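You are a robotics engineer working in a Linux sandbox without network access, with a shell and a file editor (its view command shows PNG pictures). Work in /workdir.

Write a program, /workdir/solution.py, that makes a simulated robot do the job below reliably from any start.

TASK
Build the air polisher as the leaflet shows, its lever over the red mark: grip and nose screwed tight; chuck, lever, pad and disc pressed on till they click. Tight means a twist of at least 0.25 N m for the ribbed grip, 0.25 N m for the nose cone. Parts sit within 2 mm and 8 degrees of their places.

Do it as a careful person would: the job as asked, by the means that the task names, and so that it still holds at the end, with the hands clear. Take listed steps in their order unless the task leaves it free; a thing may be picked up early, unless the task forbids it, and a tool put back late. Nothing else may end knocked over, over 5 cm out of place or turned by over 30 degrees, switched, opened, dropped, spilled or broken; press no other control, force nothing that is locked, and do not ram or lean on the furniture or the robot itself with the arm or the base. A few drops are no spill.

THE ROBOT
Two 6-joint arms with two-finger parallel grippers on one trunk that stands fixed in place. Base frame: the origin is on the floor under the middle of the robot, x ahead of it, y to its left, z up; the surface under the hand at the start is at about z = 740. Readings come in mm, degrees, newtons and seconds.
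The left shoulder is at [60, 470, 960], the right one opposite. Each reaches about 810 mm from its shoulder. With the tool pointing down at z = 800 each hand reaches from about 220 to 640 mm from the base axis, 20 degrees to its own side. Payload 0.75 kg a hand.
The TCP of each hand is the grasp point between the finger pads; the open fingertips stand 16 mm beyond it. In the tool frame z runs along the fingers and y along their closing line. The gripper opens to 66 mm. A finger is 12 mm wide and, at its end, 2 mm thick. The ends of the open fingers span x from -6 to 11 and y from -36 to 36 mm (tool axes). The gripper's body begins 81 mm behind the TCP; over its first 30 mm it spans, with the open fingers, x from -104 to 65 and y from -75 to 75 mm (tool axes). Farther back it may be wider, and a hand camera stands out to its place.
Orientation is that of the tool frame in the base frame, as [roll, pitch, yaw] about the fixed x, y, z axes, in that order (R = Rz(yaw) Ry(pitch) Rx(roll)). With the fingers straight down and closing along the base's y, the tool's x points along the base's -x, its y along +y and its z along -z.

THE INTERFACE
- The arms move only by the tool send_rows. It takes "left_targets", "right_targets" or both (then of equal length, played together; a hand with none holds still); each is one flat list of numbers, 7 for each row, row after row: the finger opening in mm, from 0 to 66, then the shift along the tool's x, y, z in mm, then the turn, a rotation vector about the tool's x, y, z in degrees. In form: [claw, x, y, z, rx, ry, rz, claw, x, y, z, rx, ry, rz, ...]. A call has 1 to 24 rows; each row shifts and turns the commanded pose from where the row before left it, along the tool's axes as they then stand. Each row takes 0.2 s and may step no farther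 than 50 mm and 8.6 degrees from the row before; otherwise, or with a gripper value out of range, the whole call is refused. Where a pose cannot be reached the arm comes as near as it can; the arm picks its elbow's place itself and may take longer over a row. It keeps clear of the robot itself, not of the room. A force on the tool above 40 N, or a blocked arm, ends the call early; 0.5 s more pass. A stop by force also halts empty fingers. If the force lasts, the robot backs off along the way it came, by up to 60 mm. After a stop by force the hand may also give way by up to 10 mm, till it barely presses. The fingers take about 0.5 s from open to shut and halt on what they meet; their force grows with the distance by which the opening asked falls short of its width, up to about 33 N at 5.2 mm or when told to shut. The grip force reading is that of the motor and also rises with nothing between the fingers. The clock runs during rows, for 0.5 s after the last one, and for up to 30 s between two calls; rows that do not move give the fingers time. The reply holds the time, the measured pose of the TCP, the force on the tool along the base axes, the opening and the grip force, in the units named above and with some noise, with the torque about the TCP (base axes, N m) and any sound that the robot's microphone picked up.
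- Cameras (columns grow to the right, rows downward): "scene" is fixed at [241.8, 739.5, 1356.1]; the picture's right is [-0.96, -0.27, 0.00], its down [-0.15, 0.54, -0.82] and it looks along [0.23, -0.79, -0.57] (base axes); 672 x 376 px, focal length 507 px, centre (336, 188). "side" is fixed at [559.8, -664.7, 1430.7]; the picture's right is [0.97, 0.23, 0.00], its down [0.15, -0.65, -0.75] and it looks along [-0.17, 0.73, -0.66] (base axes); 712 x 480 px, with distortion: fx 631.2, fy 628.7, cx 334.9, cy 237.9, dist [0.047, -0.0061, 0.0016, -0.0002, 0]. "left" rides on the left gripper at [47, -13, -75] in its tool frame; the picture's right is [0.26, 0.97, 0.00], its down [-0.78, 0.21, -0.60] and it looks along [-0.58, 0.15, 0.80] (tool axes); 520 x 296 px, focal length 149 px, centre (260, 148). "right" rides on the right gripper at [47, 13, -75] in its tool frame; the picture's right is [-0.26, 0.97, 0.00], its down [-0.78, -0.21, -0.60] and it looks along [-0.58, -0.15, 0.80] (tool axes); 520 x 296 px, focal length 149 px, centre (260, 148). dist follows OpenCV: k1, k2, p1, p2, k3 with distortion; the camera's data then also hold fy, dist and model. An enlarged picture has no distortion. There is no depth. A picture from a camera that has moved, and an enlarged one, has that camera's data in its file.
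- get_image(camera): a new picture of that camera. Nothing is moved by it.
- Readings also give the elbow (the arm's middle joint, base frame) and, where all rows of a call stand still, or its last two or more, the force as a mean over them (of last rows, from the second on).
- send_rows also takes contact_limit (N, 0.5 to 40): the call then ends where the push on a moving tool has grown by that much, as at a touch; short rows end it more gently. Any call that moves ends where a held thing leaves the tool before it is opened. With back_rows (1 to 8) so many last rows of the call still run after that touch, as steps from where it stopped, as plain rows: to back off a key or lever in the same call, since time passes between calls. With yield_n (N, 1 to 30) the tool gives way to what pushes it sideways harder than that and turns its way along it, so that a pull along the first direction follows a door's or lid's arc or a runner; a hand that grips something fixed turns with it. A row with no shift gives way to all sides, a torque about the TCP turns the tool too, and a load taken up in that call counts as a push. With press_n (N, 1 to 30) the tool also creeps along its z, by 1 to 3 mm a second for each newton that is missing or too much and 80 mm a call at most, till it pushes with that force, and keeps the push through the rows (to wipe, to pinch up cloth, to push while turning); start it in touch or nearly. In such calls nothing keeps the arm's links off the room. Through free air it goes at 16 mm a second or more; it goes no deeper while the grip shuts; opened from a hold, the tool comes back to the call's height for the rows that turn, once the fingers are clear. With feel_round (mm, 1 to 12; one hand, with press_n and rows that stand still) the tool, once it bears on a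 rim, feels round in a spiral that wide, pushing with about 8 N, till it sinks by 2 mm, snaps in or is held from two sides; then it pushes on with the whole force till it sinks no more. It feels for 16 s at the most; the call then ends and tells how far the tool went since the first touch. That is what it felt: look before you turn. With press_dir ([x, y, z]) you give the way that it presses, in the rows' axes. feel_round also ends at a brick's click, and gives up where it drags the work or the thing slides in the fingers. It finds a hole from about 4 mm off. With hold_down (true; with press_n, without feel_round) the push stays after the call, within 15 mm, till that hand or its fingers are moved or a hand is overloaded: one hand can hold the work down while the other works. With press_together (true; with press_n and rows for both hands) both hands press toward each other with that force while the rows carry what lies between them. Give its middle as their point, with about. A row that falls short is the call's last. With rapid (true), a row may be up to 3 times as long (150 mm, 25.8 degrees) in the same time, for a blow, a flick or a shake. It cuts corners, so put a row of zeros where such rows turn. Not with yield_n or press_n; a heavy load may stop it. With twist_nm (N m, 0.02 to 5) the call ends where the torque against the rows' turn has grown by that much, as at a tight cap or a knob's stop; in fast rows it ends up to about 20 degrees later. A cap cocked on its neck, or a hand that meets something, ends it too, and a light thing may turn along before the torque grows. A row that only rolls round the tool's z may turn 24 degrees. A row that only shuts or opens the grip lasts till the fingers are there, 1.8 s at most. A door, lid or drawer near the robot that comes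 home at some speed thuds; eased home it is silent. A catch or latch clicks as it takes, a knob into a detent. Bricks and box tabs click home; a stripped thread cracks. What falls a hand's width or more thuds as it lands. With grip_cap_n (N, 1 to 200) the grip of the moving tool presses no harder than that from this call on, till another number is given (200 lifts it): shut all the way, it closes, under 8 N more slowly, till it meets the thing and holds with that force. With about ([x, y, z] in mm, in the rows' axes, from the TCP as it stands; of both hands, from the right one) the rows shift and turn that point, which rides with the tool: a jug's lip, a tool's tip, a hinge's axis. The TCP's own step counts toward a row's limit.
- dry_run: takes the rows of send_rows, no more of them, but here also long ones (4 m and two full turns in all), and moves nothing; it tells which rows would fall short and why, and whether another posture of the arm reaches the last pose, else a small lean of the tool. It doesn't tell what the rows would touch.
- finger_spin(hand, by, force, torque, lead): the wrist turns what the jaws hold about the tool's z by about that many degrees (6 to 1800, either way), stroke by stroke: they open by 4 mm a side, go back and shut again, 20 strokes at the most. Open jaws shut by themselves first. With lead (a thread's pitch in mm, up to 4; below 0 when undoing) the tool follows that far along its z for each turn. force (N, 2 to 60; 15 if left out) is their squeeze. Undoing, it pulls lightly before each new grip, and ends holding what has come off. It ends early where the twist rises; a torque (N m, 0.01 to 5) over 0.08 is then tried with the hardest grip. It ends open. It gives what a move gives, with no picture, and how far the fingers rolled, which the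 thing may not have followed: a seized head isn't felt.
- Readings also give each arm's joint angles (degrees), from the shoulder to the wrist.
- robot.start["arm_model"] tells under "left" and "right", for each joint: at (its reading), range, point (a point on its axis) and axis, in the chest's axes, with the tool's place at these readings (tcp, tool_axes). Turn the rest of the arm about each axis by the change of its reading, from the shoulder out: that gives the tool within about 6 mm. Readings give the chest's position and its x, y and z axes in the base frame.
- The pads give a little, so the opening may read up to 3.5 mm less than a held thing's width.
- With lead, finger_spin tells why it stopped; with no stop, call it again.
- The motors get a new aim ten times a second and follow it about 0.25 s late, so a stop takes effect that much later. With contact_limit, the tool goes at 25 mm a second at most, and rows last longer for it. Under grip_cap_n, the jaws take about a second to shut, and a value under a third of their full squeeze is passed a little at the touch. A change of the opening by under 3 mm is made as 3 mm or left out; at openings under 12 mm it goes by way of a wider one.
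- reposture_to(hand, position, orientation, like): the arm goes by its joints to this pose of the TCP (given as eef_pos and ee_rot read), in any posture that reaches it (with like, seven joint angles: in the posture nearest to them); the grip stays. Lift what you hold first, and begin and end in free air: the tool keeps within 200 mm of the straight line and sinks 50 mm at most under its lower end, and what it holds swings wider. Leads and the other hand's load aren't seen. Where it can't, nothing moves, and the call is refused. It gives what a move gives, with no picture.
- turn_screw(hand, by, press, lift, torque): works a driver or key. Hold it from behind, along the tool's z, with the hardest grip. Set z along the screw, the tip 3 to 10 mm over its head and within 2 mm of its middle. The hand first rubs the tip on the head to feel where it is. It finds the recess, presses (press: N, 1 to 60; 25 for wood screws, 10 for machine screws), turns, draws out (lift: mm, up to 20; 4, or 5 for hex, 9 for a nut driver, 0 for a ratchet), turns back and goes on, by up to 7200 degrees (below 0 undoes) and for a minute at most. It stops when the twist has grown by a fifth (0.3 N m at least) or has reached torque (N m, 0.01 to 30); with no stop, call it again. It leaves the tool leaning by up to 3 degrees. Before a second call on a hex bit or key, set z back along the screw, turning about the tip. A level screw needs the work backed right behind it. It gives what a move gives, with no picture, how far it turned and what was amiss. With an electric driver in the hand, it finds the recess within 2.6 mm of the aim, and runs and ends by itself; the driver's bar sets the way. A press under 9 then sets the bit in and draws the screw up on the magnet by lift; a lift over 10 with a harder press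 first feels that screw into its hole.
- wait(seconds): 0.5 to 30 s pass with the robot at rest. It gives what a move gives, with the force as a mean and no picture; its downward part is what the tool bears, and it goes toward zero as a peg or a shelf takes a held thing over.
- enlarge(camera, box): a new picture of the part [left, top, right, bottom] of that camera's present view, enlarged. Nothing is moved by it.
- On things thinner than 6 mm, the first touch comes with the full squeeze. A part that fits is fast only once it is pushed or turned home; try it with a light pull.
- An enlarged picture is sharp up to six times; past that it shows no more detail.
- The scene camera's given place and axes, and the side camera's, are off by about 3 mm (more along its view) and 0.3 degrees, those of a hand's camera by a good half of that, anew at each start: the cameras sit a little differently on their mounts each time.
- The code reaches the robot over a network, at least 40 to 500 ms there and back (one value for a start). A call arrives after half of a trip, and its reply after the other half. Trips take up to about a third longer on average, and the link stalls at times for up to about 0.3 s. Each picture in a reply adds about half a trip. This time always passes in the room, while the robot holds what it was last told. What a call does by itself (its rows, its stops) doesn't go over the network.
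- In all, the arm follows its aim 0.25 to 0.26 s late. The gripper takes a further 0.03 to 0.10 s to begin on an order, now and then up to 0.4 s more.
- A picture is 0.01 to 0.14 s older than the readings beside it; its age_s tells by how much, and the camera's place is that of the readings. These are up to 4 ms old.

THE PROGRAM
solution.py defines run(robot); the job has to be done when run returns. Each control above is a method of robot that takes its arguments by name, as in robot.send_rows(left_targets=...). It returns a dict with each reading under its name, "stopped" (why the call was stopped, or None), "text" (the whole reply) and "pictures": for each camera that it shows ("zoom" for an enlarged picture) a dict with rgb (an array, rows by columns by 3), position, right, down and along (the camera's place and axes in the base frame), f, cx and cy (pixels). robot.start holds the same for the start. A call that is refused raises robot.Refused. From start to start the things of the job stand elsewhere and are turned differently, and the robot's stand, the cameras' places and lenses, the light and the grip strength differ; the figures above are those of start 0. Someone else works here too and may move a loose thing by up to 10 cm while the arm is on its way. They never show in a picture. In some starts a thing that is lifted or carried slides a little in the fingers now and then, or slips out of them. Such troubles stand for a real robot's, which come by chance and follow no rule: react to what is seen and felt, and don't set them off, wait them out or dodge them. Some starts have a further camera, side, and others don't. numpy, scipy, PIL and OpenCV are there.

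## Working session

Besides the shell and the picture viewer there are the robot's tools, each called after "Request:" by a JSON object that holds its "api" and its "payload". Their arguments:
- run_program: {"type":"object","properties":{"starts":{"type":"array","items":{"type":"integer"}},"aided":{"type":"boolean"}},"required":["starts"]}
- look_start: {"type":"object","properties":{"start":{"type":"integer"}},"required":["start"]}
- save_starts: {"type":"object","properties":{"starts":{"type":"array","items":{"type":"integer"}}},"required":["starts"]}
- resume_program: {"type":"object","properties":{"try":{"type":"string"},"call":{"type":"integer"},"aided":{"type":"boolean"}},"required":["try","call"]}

Start 0 reads:
time: 0.0
left_eef_pos: [375.9, 183.5, 1009.5]
left_ee_rot: [179.5, -0.5, 179.9]
left_wrist_force: [0.1, -0.8, -0.4]
left_moment: [0.01, 0.01, 0.01]
left_grip_width: 66.0
left_gripper_force: 0.0
left_joint angles: [42.2, 13.9, 0.0, 81.3, 0.0, 85.4, 42.1]
left_elbow: [156.1, 383.0, 1237.0]
right_eef_pos: [283.0, -62.6, 1036.3]
right_ee_rot: [-179.3, -0.4, -179.9]
right_wrist_force: [0.4, 0.3, -1.0]
right_moment: [-0.04, 0.03, 0.0]
right_grip_width: 66.0
right_gripper_force: 0.0
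right_joint angles: [61.3, 22.2, 0.0, 63.9, 0.1, 94.7, 61.2]
right_elbow: [141.0, -322.2, 1215.0]
chest position: [0.1, -0.2, 960.0]
chest axes: [[1.0, 0.0, 0.0], [0.0, 1.0, 0.0], [0.0, 0.0, 1.0]]
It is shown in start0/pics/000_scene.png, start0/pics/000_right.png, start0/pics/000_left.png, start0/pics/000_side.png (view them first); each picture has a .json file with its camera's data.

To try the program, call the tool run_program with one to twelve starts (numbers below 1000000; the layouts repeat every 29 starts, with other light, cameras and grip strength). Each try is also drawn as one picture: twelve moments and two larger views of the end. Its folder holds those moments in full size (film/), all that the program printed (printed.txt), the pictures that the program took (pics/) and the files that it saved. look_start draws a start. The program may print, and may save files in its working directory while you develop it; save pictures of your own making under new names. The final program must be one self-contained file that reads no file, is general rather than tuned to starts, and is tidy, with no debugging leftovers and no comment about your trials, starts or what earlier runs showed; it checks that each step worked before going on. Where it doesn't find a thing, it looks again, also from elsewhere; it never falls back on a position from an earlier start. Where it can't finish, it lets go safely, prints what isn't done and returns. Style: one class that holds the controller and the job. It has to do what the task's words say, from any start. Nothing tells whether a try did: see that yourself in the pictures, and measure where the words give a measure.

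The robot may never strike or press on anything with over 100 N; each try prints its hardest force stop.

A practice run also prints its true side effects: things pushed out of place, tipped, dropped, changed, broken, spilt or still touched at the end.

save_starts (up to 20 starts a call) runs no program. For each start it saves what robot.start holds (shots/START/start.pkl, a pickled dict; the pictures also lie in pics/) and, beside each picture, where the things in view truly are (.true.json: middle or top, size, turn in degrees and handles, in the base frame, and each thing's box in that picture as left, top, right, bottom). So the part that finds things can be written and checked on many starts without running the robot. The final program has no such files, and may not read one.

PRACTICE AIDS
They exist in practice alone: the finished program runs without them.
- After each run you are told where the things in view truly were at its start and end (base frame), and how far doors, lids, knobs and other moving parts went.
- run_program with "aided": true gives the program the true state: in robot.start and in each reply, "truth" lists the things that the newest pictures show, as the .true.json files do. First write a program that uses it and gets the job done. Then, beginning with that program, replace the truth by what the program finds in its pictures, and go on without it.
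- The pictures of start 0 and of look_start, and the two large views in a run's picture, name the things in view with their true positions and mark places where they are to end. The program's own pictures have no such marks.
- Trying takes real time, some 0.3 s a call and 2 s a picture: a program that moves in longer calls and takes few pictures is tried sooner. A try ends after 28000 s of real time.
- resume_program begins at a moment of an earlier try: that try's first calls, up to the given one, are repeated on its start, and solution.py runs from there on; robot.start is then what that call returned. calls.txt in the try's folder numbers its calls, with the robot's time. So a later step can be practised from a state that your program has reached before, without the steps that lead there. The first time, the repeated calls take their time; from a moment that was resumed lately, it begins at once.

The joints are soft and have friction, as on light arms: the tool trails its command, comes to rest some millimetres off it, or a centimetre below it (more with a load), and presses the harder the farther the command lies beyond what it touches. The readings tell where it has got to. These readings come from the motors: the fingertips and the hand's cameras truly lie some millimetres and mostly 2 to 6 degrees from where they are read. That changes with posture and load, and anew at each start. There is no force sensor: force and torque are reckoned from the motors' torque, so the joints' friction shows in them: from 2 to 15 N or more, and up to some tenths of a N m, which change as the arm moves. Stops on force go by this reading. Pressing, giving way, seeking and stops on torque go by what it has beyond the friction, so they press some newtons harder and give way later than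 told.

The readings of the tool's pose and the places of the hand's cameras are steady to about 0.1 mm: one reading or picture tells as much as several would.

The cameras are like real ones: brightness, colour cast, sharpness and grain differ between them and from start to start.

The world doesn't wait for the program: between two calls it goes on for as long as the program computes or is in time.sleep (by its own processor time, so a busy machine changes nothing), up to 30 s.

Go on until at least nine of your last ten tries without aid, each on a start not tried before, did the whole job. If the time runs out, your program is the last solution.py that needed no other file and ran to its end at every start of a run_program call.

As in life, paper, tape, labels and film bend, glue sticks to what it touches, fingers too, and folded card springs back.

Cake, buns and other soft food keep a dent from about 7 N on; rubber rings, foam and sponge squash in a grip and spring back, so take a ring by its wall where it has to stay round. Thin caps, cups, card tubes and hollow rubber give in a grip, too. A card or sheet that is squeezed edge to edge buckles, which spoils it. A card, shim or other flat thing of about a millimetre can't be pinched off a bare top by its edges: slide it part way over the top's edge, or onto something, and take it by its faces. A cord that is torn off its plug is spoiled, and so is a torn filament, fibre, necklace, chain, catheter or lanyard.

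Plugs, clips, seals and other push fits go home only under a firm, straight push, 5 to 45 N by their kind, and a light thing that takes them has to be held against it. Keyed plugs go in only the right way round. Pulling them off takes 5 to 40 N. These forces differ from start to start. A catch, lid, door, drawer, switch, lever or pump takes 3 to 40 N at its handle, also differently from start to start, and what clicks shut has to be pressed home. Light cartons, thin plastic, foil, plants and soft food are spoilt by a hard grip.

```bash
cd /workdir; ls -laR . | head -50; cat start0/pics/*.json; nproc; free -g; python3 -c "import cv2, scipy, numpy; print(cv2.__version__, scipy.__version__, numpy.__version__)"; pip list 2>/dev/null
```

```text
.:
total 16
drwxr-xr-x  4 agent agent 4096 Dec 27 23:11 .
drwxr-xr-x 22 root  root  4096 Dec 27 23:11 ..
drwxr-xr-x  2 agent agent 4096 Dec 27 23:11 pics
drwxr-xr-x  3 agent agent 4096 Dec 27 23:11 start0

./pics:
total 8
drwxr-xr-x 2 agent agent 4096 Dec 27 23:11 .
drwxr-xr-x 4 agent agent 4096 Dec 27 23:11 ..

./start0:
total 12
drwxr-xr-x 3 agent agent 4096 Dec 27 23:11 .
drwxr-xr-x 4 agent agent 4096 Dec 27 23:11 ..
drwxr-xr-x 2 agent agent 4096 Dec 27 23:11 pics

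./start0/pics:
total 1416
drwxr-xr-x 2 agent agent   4096 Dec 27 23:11 .
drwxr-xr-x 3 agent agent   4096 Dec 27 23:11 ..
-rw-r--r-- 1 agent agent    195 Jan  1  1970 000_left.json
-rw-r--r-- 1 agent agent 275633 Jan  1  1970 000_left.png
-rw-r--r-- 1 agent agent    196 Jan  1  1970 000_right.json
-rw-r--r-- 1 agent agent 242702 Jan  1  1970 000_right.png
-rw-r--r-- 1 agent agent    197 Jan  1  1970 000_scene.json
-rw-r--r-- 1 agent agent 368731 Jan  1  1970 000_scene.png
-rw-r--r-- 1 agent agent    272 Jan  1  1970 000_side.json
-rw-r--r-- 1 agent agent 527567 Jan  1  1970 000_side.png
{"position": [328.8, 170.7, 1086.2], "right": [-0.2545, 0.967, 0.0108], "down": [0.7807, 0.1988, 0.5924], "along": [0.5707, 0.1592, -0.8056], "f": 148.8, "cx": 260.0, "cy": 148.0, "age_s": 0.032}{"position": [236.1, -48.2, 1112.9], "right": [0.2548, 0.967, -0.0126], "down": [0.7801, -0.1978, 0.5936], "along": [0.5714, -0.161, -0.8047], "f": 148.8, "cx": 260.0, "cy": 148.0, "age_s": 0.032}{"position": [241.8, 739.5, 1356.1], "right": [-0.9618, -0.2738, 0.0], "down": [-0.1548, 0.5438, -0.8248], "along": [0.2258, -0.7933, -0.5654], "f": 506.6, "cx": 336.0, "cy": 188.0, "age_s": 0.077}{"position": [559.8, -664.7, 1430.7], "right": [0.9736, 0.2284, 0.0], "down": [0.1513, -0.645, -0.749], "along": [-0.1711, 0.7292, -0.6626], "f": 631.2, "cx": 334.9, "cy": 237.9, "fy": 628.7, "dist": [0.047, -0.0061, 0.0016, -0.0002, 0], "model": "radial", "age_s": 0.068}2
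               total        used        free      shared  buff/cache   available
Mem:               3           0           3           0           0           3
Swap:              0           0           0
4.12.0 1.16.1 2.3.5
```

View /workdir/start0/pics/000_scene.png

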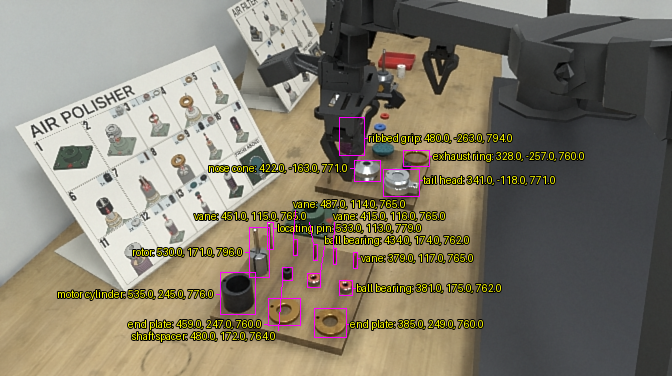

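View /workdir/start0/pics/000_side.png

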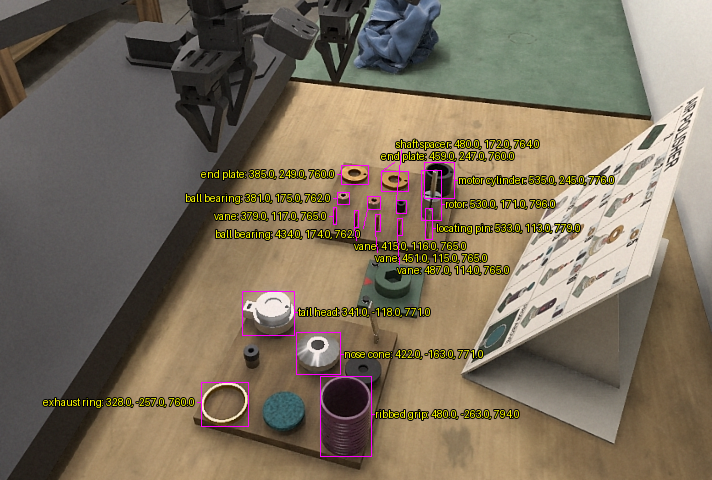

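View /workdir/start0/pics/000_left.png

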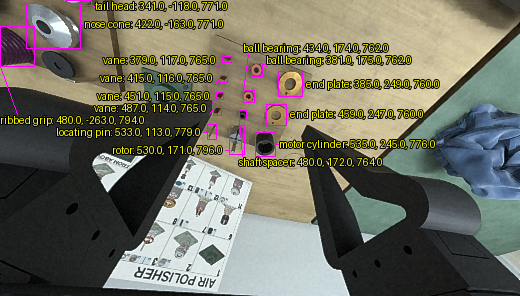

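View /workdir/start0/pics/000_right.png

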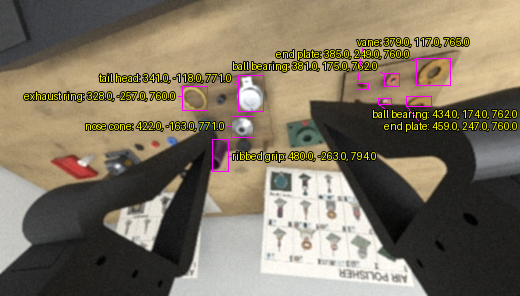

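```bash
cd /workdir; cat > solution.py <<'EOF'
import pickle
def run(robot):
    s = robot.start
    print({k: (v if k not in ("pictures",) else list(v)) for k, v in s.items()})
    for box in ([10,40,290,300],[10,90,130,200],[90,70,210,180],[150,50,270,160],[40,160,160,290],[120,130,240,260],[180,110,290,220],[210,200,390,360],[310,110,440,210]):
        r = robot.enlarge(camera="scene", box=box)
        print(r["text"], {k:(v.shape if k=="rgb" else v) for k,v in r["pictures"]["zoom"].items()})
    for box in ([190,280,400,470],[320,150,470,250],[340,240,440,340]):
        r = robot.enlarge(camera="side", box=box)
EOF
```

```text
(no output)
```

Request:
{"api": "run_program", "payload": {"starts": [0], "aided": true}}

```text
start 0: the program ran to its end; ended at 1 s after 12 calls; force stops 0; side effects: none; picture: runs/001_start0/film.png
truly, at the start (base frame, mm): tail head middle [341.0, -118.0, 771.0], turned -94.0 degrees; exhaust ring middle [328.0, -257.0, 760.0], turned -94.0 degrees; locating pin middle [533.0, 113.0, 779.0], turned -92.0 degrees; ball bearing middle [381.0, 175.0, 762.0], turned -92.0 degrees; end plate middle [385.0, 249.0, 760.0], turned -92.0 degrees; ball bearing middle [434.0, 174.0, 762.0], turned -92.0 degrees; end plate middle [459.0, 247.0, 760.0], turned -92.0 degrees; motor cylinder middle [535.0, 245.0, 776.0], turned -92.0 degrees; rotor middle [530.0, 171.0, 796.0], turned -92.0 degrees; vane middle [379.0, 117.0, 765.0], turned -92.0 degrees; vane middle [415.0, 116.0, 765.0], turned -92.0 degrees; vane middle [451.0, 115.0, 765.0], turned -92.0 degrees; vane middle [487.0, 114.0, 765.0], turned -92.0 degrees; shaft spacer middle [480.0, 172.0, 764.0], turned -92.0 degrees; ribbed grip middle [480.0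, -263.0, 794.0], turned -94.0 degrees; nose cone middle [422.0, -163.0, 771.0], turned -94.0 degrees
truly, at the end (base frame, mm): tail head middle [341.0, -118.0, 771.0], turned -94.0 degrees; exhaust ring middle [328.0, -257.0, 760.0], turned -94.0 degrees; locating pin middle [533.0, 113.0, 779.0], turned -92.0 degrees; ball bearing middle [381.0, 175.0, 762.0], turned -92.0 degrees; end plate middle [385.0, 249.0, 760.0], turned -92.0 degrees; ball bearing middle [434.0, 174.0, 762.0], turned -92.0 degrees; end plate middle [459.0, 247.0, 760.0], turned -92.0 degrees; motor cylinder middle [535.0, 245.0, 776.0], turned -92.0 degrees; rotor middle [530.0, 171.0, 796.0], turned -92.0 degrees; vane middle [379.0, 117.0, 765.0], turned -92.0 degrees; vane middle [415.0, 116.0, 765.0], turned -92.0 degrees; vane middle [451.0, 115.0, 765.0], turned -92.0 degrees; vane middle [487.0, 114.0, 765.0], turned -92.0 degrees; shaft spacer middle [480.0, 172.0, 764.0], turned -92.0 degrees; ribbed grip middle [480.0, -263.0, 794.0], turned -94.0 degrees; nose cone middle [422.0, -163.0, 771.0], turned -94.0 degrees
 'f': 732.7, 'cx': 485.9, 'cy': 214.0, 'age_s': 0.127, 'rgb': (376, 672, 3)}
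3.42 times; it has an f, cx and cy of its own {'position': array([ 241.8,  739.5, 1356.1]), 'right': array([-0.9618, -0.2738,  0.    ]), 'down': array([-0.1548,  0.5438, -0.8248]), 'along': array([ 0.2258, -0.7933, -0.5654]), 'f': 1731.7, 'cx': 1148.5, 'cy': 335.0, 'age_s': 0.094, 'rgb': (376, 672, 3)}
3.42 times; it has an f, cx and cy of its own {'position': array([ 241.8,  739.5, 1356.1]), 'right': array([-0.9618, -0.2738,  0.    ]), 'down': array([-0.1548,  0.5438, -0.8248]), 'along': array([ 0.2258, -0.7933, -0.5654]), 'f': 1731.7, 'cx': 971.8, 'cy': 403.3, 'age_s': 0.127, 'rgb': (376, 672, 3)}
3.42 times; it has an f, cx and cy of its own {'position': array([ 241.8,  739.5, 1356.1]), 'right': array([-0.9618, -0.2738,  0.    ]), 'down': array([-0.1548,  0.5438, -0.8248]), 'along': array([ 0.2258, -0.7933, -0.5654]), 'f': 1731.7, 'cx': 766.7, 'cy': 471.7, 'age_s': 0.084, 'rgb': (376, 672, 3)}
2.89 times; it has an f, cx and cy of its own {'position': array([ 241.8,  739.5, 1356.1]), 'right': array([-0.9618, -0.2738,  0.    ]), 'down': array([-0.1548,  0.5438, -0.8248]), 'along': array([ 0.2258, -0.7933, -0.5654]), 'f': 1465.3, 'cx': 971.8, 'cy': 81.0, 'age_s': 0.107, 'rgb': (376, 672, 3)}
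2.89 times; it has an f, cx and cy of its own {'position': array([ 241.8,  739.5, 1356.1]), 'right': array([-0.9618, -0.2738,  0.    ]), 'down': array([-0.1548,  0.5438, -0.8248]), 'along': array([ 0.2258, -0.7933, -0.5654]), 'f': 1465.3, 'cx': 787.2, 'cy': 167.8, 'age_s': 0.074, 'rgb': (376, 672, 3)}
3.42 times; it has an f, cx and cy of its own {'position': array([ 241.8,  739.5, 1356.1]), 'right': array([-0.9618, -0.2738,  0.    ]), 'down': array([-0.1548,  0.5438, -0.8248]), 'along': array([ 0.2258, -0.7933, -0.5654]), 'f': 1731.7, 'cx': 681.2, 'cy': 266.6, 'age_s': 0.097, 'rgb': (376, 672, 3)}
2.35 times; it has an f, cx and cy of its own {'position': array([ 241.8,  739.5, 1356.1]), 'right': array([-0.9618, -0.2738,  0.    ]), 'down': array([-0.1548,  0.5438, -0.8248]), 'along': array([ 0.2258, -0.7933, -0.5654]), 'f': 1190.6, 'cx': 420.6, 'cy': -28.2, 'age_s': 0.12, 'rgb': (376, 672, 3)}
3.76 times; it has an f, cx and cy of its own {'position': array([ 241.8,  739.5, 1356.1]), 'right': array([-0.9618, -0.2738,  0.    ]), 'down': array([-0.1548,  0.5438, -0.8248]), 'along': array([ 0.2258, -0.7933, -0.5654]), 'f': 1904.9, 'cx': 189.4, 'cy': 293.3, 'age_s': 0.087, 'rgb': (376, 672, 3)}
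```

Request:
{"api": "save_starts", "payload": {"starts": [0,1,2,3,4,5,6,7,8,9,10,11,12,13,14,15,16,17,18,19]}}

```text
shots/0: start.pkl, pics/000_scene.true.json, pics/000_right.true.json, pics/000_left.true.json, pics/000_side.true.json
shots/1: start.pkl, pics/000_scene.true.json, pics/000_right.true.json, pics/000_left.true.json, pics/000_side.true.json
shots/2: start.pkl, pics/000_scene.true.json, pics/000_right.true.json, pics/000_left.true.json, pics/000_side.true.json
shots/3: start.pkl, pics/000_scene.true.json, pics/000_right.true.json, pics/000_left.true.json, pics/000_side.true.json
shots/4: start.pkl, pics/000_scene.true.json, pics/000_right.true.json, pics/000_left.true.json, pics/000_side.true.json
shots/5: start.pkl, pics/000_scene.true.json, pics/000_right.true.json, pics/000_left.true.json, pics/000_side.true.json
shots/6: start.pkl, pics/000_scene.true.json, pics/000_right.true.json, pics/000_left.true.json, pics/000_side.true.json
shots/7: start.pkl, pics/000_scene.true.json, pics/000_right.true.json, pics/000_left.true.json, pics/000_side.true.json
shots/8: start.pkl, pics/000_scene.true.json, pics/000_right.true.json, pics/000_left.true.json, pics/000_side.true.json
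shots/9: start.pkl, pics/000_scene.true.json, pics/000_right.true.json, pics/000_left.true.json, pics/000_side.true.json
shots/10: start.pkl, pics/000_scene.true.json, pics/000_right.true.json, pics/000_left.true.json, pics/000_side.true.json
shots/11: start.pkl, pics/000_scene.true.json, pics/000_right.true.json, pics/000_left.true.json, pics/000_side.true.json
shots/12: start.pkl, pics/000_scene.true.json, pics/000_right.true.json, pics/000_left.true.json, pics/000_side.true.json
shots/13: start.pkl, pics/000_scene.true.json, pics/000_right.true.json, pics/000_left.true.json, pics/000_side.true.json
shots/14: start.pkl, pics/000_scene.true.json, pics/000_right.true.json, pics/000_left.true.json, pics/000_side.true.json
shots/15: start.pkl, pics/000_scene.true.json, pics/000_right.true.json, pics/000_left.true.json, pics/000_side.true.json
shots/16: start.pkl, pics/000_scene.true.json, pics/000_right.true.json, pics/000_left.true.json, pics/000_side.true.json
shots/17: start.pkl, pics/000_scene.true.json, pics/000_right.true.json, pics/000_left.true.json, pics/000_side.true.json
shots/18: start.pkl, pics/000_scene.true.json, pics/000_right.true.json, pics/000_left.true.json, pics/000_side.true.json
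shots/19: start.pkl, pics/000_scene.true.json, pics/000_right.true.json, pics/000_left.true.json, pics/000_side.true.json
```

```bash
cd /workdir; ls -R runs/001_start0; head -c 6000 runs/001_start0/printed.txt; echo; cat shots/0/pics/000_side.true.json | head -c 5000
```

```text
runs/001_start0:
calls.txt
film
film.png
pics
printed.txt
solution.py

runs/001_start0/film:
00_0s.png
01_0s.png
02_0s.png
03_0s.png
04_0s.png
05_0s.png
06_1s.png
07_1s.png
08_1s.png
09_1s.png
10_1s.png
11_1s.png

runs/001_start0/pics:
000_left.json
000_left.png
000_right.json
000_right.png
000_scene.json
000_scene.png
000_side.json
000_side.png
001_zoom.json
001_zoom.png
002_zoom.json
002_zoom.png
003_zoom.json
003_zoom.png
004_zoom.json
004_zoom.png
005_zoom.json
005_zoom.png
006_zoom.json
006_zoom.png
007_zoom.json
007_zoom.png
008_zoom.json
008_zoom.png
009_zoom.json
009_zoom.png
010_zoom.json
010_zoom.png
011_zoom.json
011_zoom.png
012_zoom.json
012_zoom.png
{'stopped': None, 'text': 'time: 0.0\nleft_eef_pos: [375.9, 183.5, 1009.5]\nleft_ee_rot: [179.5, -0.5, 179.9]\nleft_wrist_force: [0.1, -0.8, -0.4]\nleft_moment: [0.01, 0.01, 0.01]\nleft_grip_width: 66.0\nleft_gripper_force: 0.0\nleft_joint angles: [42.2, 13.9, 0.0, 81.3, 0.0, 85.4, 42.1]\nleft_elbow: [156.1, 383.0, 1237.0]\nright_eef_pos: [283.0, -62.6, 1036.3]\nright_ee_rot: [-179.3, -0.4, -179.9]\nright_wrist_force: [0.4, 0.3, -1.0]\nright_moment: [-0.04, 0.03, 0.0]\nright_grip_width: 66.0\nright_gripper_force: 0.0\nright_joint angles: [61.3, 22.2, 0.0, 63.9, 0.1, 94.7, 61.2]\nright_elbow: [141.0, -322.2, 1215.0]\nchest position: [0.1, -0.2, 960.0]\nchest axes: [[1.0, 0.0, 0.0], [0.0, 1.0, 0.0], [0.0, 0.0, 1.0]]', 'time': 0.0, 'left_eef_pos': [375.9, 183.5, 1009.5], 'left_ee_rot': [179.5, -0.5, 179.9], 'left_wrist_force': [0.1, -0.8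, -0.4], 'left_moment': [0.01, 0.01, 0.01], 'left_grip_width': 66.0, 'left_gripper_force': 0.0, 'left_joint angles': [42.2, 13.9, 0.0, 81.3, 0.0, 85.4, 42.1], 'left_elbow': [156.1, 383.0, 1237.0], 'right_eef_pos': [283.0, -62.6, 1036.3], 'right_ee_rot': [-179.3, -0.4, -179.9], 'right_wrist_force': [0.4, 0.3, -1.0], 'right_moment': [-0.04, 0.03, 0.0], 'right_grip_width': 66.0, 'right_gripper_force': 0.0, 'right_joint angles': [61.3, 22.2, 0.0, 63.9, 0.1, 94.7, 61.2], 'right_elbow': [141.0, -322.2, 1215.0], 'chest position': [0.1, -0.2, 960.0], 'chest axes': [[1.0, 0.0, 0.0], [0.0, 1.0, 0.0], [0.0, 0.0, 1.0]], 'truth': [{'name': 'tail head', 'centre': [341.0, -118.0, 771.0], 'size': [56.0, 71.0, 53.0], 'yaw': -94.0, 'tilt': 0, 'foot_top_z': [745.0, 798.0]}, {'name': 'exhaust ring', 'centre': [328.0, -257.0, 760.0], 'size': [57.0, 57.0, 8.0], 'yaw': -94.0, 'tilt': 0, 'foot_top_z': [756.0, 764.0]}, {'name': 'locating pin', 'centre': [533.0, 113.0, 779.0], 'size': [5.0, 5.0, 70.0], 'yaw': -92.0, 'tilt': 0, 'foot_top_z': [744.0, 814.0]}, {'name': 'ball bearing', 'centre': [381.0, 175.0, 762.0], 'size': [22.0, 22.0, 12.0], 'yaw': -92.0, 'tilt': 0, 'foot_top_z': [756.0, 768.0]}, {'name': 'end plate', 'centre': [385.0, 249.0, 760.0], 'size': [48.0, 48.0, 8.0], 'yaw': -92.0, 'tilt': 0, 'foot_top_z': [756.0, 764.0]}, {'name': 'ball bearing', 'centre': [434.0, 174.0, 762.0], 'size': [22.0, 22.0, 12.0], 'yaw': -92.0, 'tilt': 0, 'foot_top_z': [756.0, 768.0]}, {'name': 'end plate', 'centre': [459.0, 247.0, 760.0], 'size': [48.0, 48.0, 8.0], 'yaw': -92.0, 'tilt': 0, 'foot_top_z': [756.0, 764.0]}, {'name': 'motor cylinder', 'centre': [535.0, 245.0, 776.0], 'size': [48.0, 48.0, 40.0], 'yaw': -92.0, 'tilt': 0, 'foot_top_z': [756.0, 796.0]}, {'name': 'rotor', 'centre': [530.0, 171.0, 796.0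], 'size': [30.0, 30.0, 102.0], 'yaw': -92.0, 'tilt': 0, 'foot_top_z': [745.0, 847.0]}, {'name': 'vane', 'centre': [379.0, 117.0, 765.0], 'size': [9.0, 3.0, 39.0], 'yaw': -92.0, 'tilt': 0, 'foot_top_z': [745.0, 784.0]}, {'name': 'vane', 'centre': [415.0, 116.0, 765.0], 'size': [9.0, 3.0, 39.0], 'yaw': -92.0, 'tilt': 0, 'foot_top_z': [745.0, 784.0]}, {'name': 'vane', 'centre': [451.0, 115.0, 765.0], 'size': [9.0, 3.0, 39.0], 'yaw': -92.0, 'tilt': 0, 'foot_top_z': [745.0, 784.0]}, {'name': 'vane', 'centre': [487.0, 114.0, 765.0], 'size': [9.0, 3.0, 39.0], 'yaw': -92.0, 'tilt': 0, 'foot_top_z': [745.0, 784.0]}, {'name': 'shaft spacer', 'centre': [480.0, 172.0, 764.0], 'size': [16.0, 16.0, 16.0], 'yaw': -92.0, 'tilt': 0, 'foot_top_z': [756.0, 772.0]}, {'name': 'ribbed grip', 'centre': [480.0, -263.0, 794.0], 'size': [57.0, 57.0, 76.0], 'yaw': -94.0, 'tilt': 0, 'foot_top_z': [756.0, 832.0]}, {'name': 'nose cone', 'centre': [422.0, -163.0, 771.0], 'size': [57.0, 57.0, 30.0], 'yaw': -94.0, 'tilt': 0, 'foot_top_z': [756.0, 786.0]}], 'pictures': ['scene', 'right', 'left', 'side'], 'arm_model': {'left': {'at': [42.21, 13.95, 0.0, 81.33, -0.01, 85.42, 42.1], 'range': [[-175.0, 175.0], [-104.0, 70.0], [0.0, 0.0], [2.0, 178.0], [-175.0, 175.0], [-105.0, 126.0], [-175.0, 175.0]], 'point': [[60.0, 470.0, -48.0], [60.0, 470.0, 0.0], [60.0, 470.0, 0.0], [156.4, 382.6, 276.8], [303.9, 248.8, 258.4], [377.6, 181.9, 249.2], [376.7, 182.8, 144.5]], 'axis': [[0.0, 0.0, -1.0], [0.6718, 0.7407, 0.0], [0.0, 0.0, 0.0], [0.6718, 0.7407, 0.0], [-0.7376, 0.669, 0.0919], [0.6719, 0.7407, 0.0002], [0.0088, -0.0083, 0.9999]], 'slides': [False, False, False, False, False, False, False], 'tcp': [375.9, 183.6, 49.5], 'tool_axes': [[-1.0, 0.0011, 0.008], [0.0012, 1.0, 0.0083], [-0.008, 0.0083, -0.9999]]},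 'right': {'at': [61.3, 22.16, 0.0, 63.91, 0.05, 94.74, 61.17], 'range': [[-175.0, 175.0], [-104.0, 70.0], [0.0, 0.0], [2.0, 178.0], [-175.0, 175.0], [-105.0, 126.0], [-175.0, 175.0]], 'point': [[60.0, -470.0, -48.1], [60.0, -470.0, 0.0], [60.0, -470.0, 0.0], [140.8, -322.4, 255.4], [236.7, -147.4, 269.1], [284.6, -59.9, 275.9], [283.8, -61.1, 171.2]], 'axis': [[0.0, 0.0, 1.0], [-0.8771, 0.4803, 0.0], [0.0, 0.0, 0.0], [-0.8771, 0.4803, 0.0], [0.4792, 0.8751, 0.0685], [-0.8771, 0.4802, 0.0009], [-0.0076, -0.0121, -0.9999]], 'slides': [False, False, False, False, False, False, False], 'tcp': [283.1, -62.3, 76.2], 'tool_axes': [[-1.0, -0.0014, 0.0069], [-0.0015, 0.9999, -0.0121], [-0.0068, -0.0121, -0.9999]]}}}
1.45 times; it has an f, cx and cy of its own {'position': array([ 241.8,  739.5, 1356.1]), 'right': array([-0.9618, -0.2738,  0.    ]), 'down': array([-0.1548,  0.5438, -0.8248]), 'along': array([ 0.2258, -0.7933, -0.5654]), 'f': 732.7, 'cx': 485.9, 'cy': 214.0, 'age_s': 0.127, 'rgb': (376, 672, 3)}
3.42 times; it has an f, cx and cy of its own {'position': array([ 241.8,  739.5, 1356.1]), 'right': array([-0.9618, -0.2738,  0.    ]), 'down': array([-0.1548,  0.5438, -0.8248]), 'along': array([ 0.2258, -0.7933, -0.5654]), 'f': 1731.7, 'cx': 1148.5, 'cy': 335.0, 'age_s': 0.094, 'rgb': (376, 672, 3)}
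3.42 times; it has an f, cx and cy of its own {'position': array([ 241.8,  739.5, 1356.1]), 'right': array([-0.9618, -0.2738,  0.    ]), 'down': array([-0.1548,  0.5438, -0.8248]), 'along': array([ 0.2258, -0.7933, -0.5654]), 'f':
{"time_s": 0.0, "things": [{"name": "tail head", "centre": [341.0, -118.0, 771.0], "size": [56.0, 71.0, 53.0], "yaw": -94.0, "tilt": 0, "foot_top_z": [745.0, 798.0], "box": [242, 291, 294, 335]}, {"name": "exhaust ring", "centre": [328.0, -257.0, 760.0], "size": [57.0, 57.0, 8.0], "yaw": -94.0, "tilt": 0, "foot_top_z": [756.0, 764.0], "box": [201, 382, 248, 426]}, {"name": "locating pin", "centre": [533.0, 113.0, 779.0], "size": [5.0, 5.0, 70.0], "yaw": -92.0, "tilt": 0, "foot_top_z": [744.0, 814.0], "box": [425, 208, 432, 239]}, {"name": "ball bearing", "centre": [381.0, 175.0, 762.0], "size": [22.0, 22.0, 12.0], "yaw": -92.0, "tilt": 0, "foot_top_z": [756.0, 768.0], "box": [337, 192, 349, 204]}, {"name": "end plate", "centre": [385.0, 249.0, 760.0], "size": [48.0, 48.0, 8.0], "yaw": -92.0, "tilt": 0, "foot_top_z": [756.0, 764.0], "box": [341, 165, 368, 184]}, {"name": "ball bearing", "centre": [434.0, 174.0, 762.0], "size": [22.0, 22.0, 12.0], "yaw": -92.0, "tilt": 0, "foot_top_z": [756.0, 768.0], "box": [367, 196, 380, 209]}, {"name": "end plate", "centre": [459.0, 247.0, 760.0], "size": [48.0, 48.0, 8.0], "yaw": -92.0, "tilt": 0, "foot_top_z": [756.0, 764.0], "box": [381, 171, 408, 191]}, {"name": "motor cylinder", "centre": [535.0, 245.0, 776.0], "size": [48.0, 48.0, 40.0], "yaw": -92.0, "tilt": 0, "foot_top_z": [756.0, 796.0], "box": [424, 162, 454, 198]}, {"name": "rotor", "centre": [530.0, 171.0, 796.0], "size": [30.0, 30.0, 102.0], "yaw": -92.0, "tilt": 0, "foot_top_z": [745.0, 847.0], "box": [421, 170, 441, 220]}, {"name": "vane", "centre":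 [379.0, 117.0, 765.0], "size": [9.0, 3.0, 39.0], "yaw": -92.0, "tilt": 0, "foot_top_z": [745.0, 784.0], "box": [333, 207, 336, 224]}, {"name": "vane", "centre": [415.0, 116.0, 765.0], "size": [9.0, 3.0, 39.0], "yaw": -92.0, "tilt": 0, "foot_top_z": [745.0, 784.0], "box": [354, 210, 358, 227]}, {"name": "vane", "centre": [451.0, 115.0, 765.0], "size": [9.0, 3.0, 39.0], "yaw": -92.0, "tilt": 0, "foot_top_z": [745.0, 784.0], "box": [375, 214, 380, 231]}, {"name": "vane", "centre": [487.0, 114.0, 765.0], "size": [9.0, 3.0, 39.0], "yaw": -92.0, "tilt": 0, "foot_top_z": [745.0, 784.0], "box": [397, 218, 402, 235]}, {"name": "shaft spacer", "centre": [480.0, 172.0, 764.0], "size": [16.0, 16.0, 16.0], "yaw": -92.0, "tilt": 0, "foot_top_z": [756.0, 772.0], "box": [396, 200, 406, 213]}, {"name": "ribbed grip", "centre": [480.0, -263.0, 794.0], "size": [57.0, 57.0, 76.0], "yaw": -94.0, "tilt": 0, "foot_top_z": [756.0, 832.0], "box": [320, 376, 371, 456]}, {"name": "nose cone", "centre": [422.0, -163.0, 771.0], "size": [57.0, 57.0, 30.0], "yaw": -94.0, "tilt": 0, "foot_top_z": [756.0, 786.0], "box": [296, 332, 340, 374]}]}
```

View /workdir/runs/001_start0/pics/001_zoom.png

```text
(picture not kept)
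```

View /workdir/runs/001_start0/pics/003_zoom.png

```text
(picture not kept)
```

View /workdir/runs/001_start0/pics/010_zoom.png

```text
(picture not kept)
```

View /workdir/runs/001_start0/pics/008_zoom.png

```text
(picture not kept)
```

View /workdir/runs/001_start0/film.png

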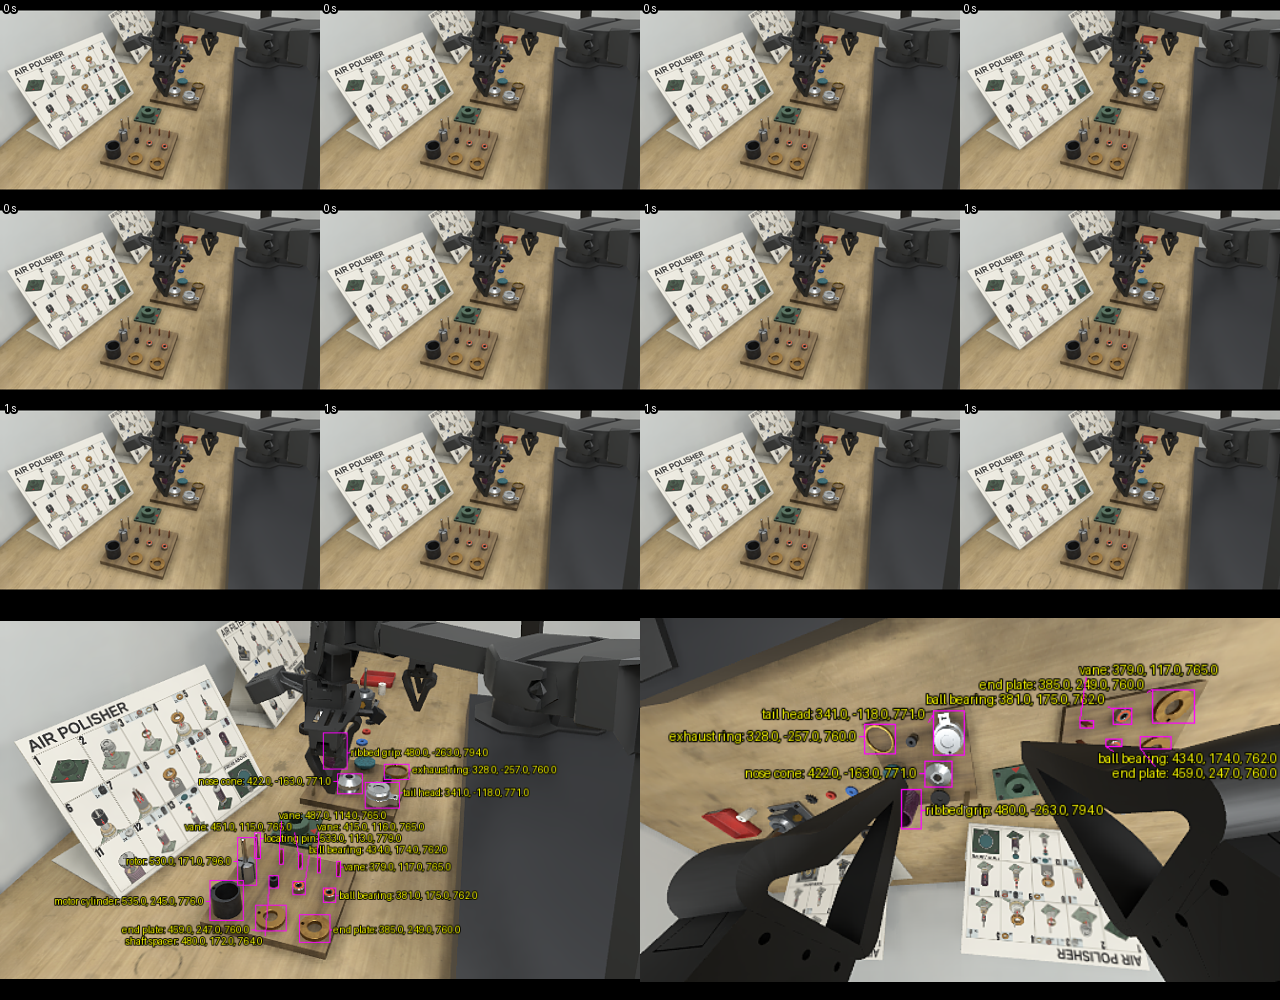

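```bash
cd /workdir; mkdir -p dev; cat > dev/mont.py <<'EOF'
import sys, cv2, numpy as np
def mont(files, cols, out, scale=1.0, labels=None):
    ims=[cv2.imread(f) if isinstance(f,str) else f for f in files]
    ims=[cv2.resize(i,None,fx=scale,fy=scale,interpolation=cv2.INTER_AREA if scale<1 else cv2.INTER_CUBIC) for i in ims]
    h=max(i.shape[0] for i in ims); w=max(i.shape[1] for i in ims)
    rows=(len(ims)+cols-1)//cols
    M=np.zeros((rows*h,cols*w,3),np.uint8)
    for k,i in enumerate(ims):
        r,c=divmod(k,cols); M[r*h:r*h+i.shape[0],c*w:c*w+i.shape[1]]=i
        lab = labels[k] if labels else (files[k].split('/')[-1][:-4] if isinstance(files[k],str) else str(k))
        cv2.putText(M,lab,(c*w+3,r*h+12),cv2.FONT_HERSHEY_SIMPLEX,0.42,(0,0,0),3)
        cv2.putText(M,lab,(c*w+3,r*h+12),cv2.FONT_HERSHEY_SIMPLEX,0.42,(0,255,255),1)
    cv2.imwrite(out,M)
if __name__=="__main__":
    mont(sys.argv[4:],int(sys.argv[2]),sys.argv[1],float(sys.argv[3]))
EOF
cd dev; python3 -c "
from mont import *
mont(['../shots/%d/pics/000_scene.png'%i for i in range(12)],3,'m1.png',0.9,[str(i) for i in range(12)])
"; ls ../shots/*/pics | head -40; ls ../shots/*/pics/*side.png
```

```text
../shots/0/pics:
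000_left.json
000_left.png
000_left.true.json
000_right.json
000_right.png
000_right.true.json
000_scene.json
000_scene.png
000_scene.true.json
000_side.json
000_side.png
000_side.true.json

../shots/1/pics:
000_left.json
000_left.png
000_left.true.json
000_right.json
000_right.png
000_right.true.json
000_scene.json
000_scene.png
000_scene.true.json
000_side.json
000_side.png
000_side.true.json

../shots/10/pics:
000_left.json
000_left.png
000_left.true.json
000_right.json
000_right.png
000_right.true.json
000_scene.json
000_scene.png
000_scene.true.json
000_side.json
000_side.png
../shots/0/pics/000_side.png
../shots/1/pics/000_side.png
../shots/10/pics/000_side.png
../shots/11/pics/000_side.png
../shots/12/pics/000_side.png
../shots/13/pics/000_side.png
../shots/14/pics/000_side.png
../shots/15/pics/000_side.png
../shots/16/pics/000_side.png
../shots/17/pics/000_side.png
../shots/18/pics/000_side.png
../shots/19/pics/000_side.png
../shots/2/pics/000_side.png
../shots/3/pics/000_side.png
../shots/4/pics/000_side.png
../shots/5/pics/000_side.png
../shots/6/pics/000_side.png
../shots/7/pics/000_side.png
../shots/8/pics/000_side.png
../shots/9/pics/000_side.png
```

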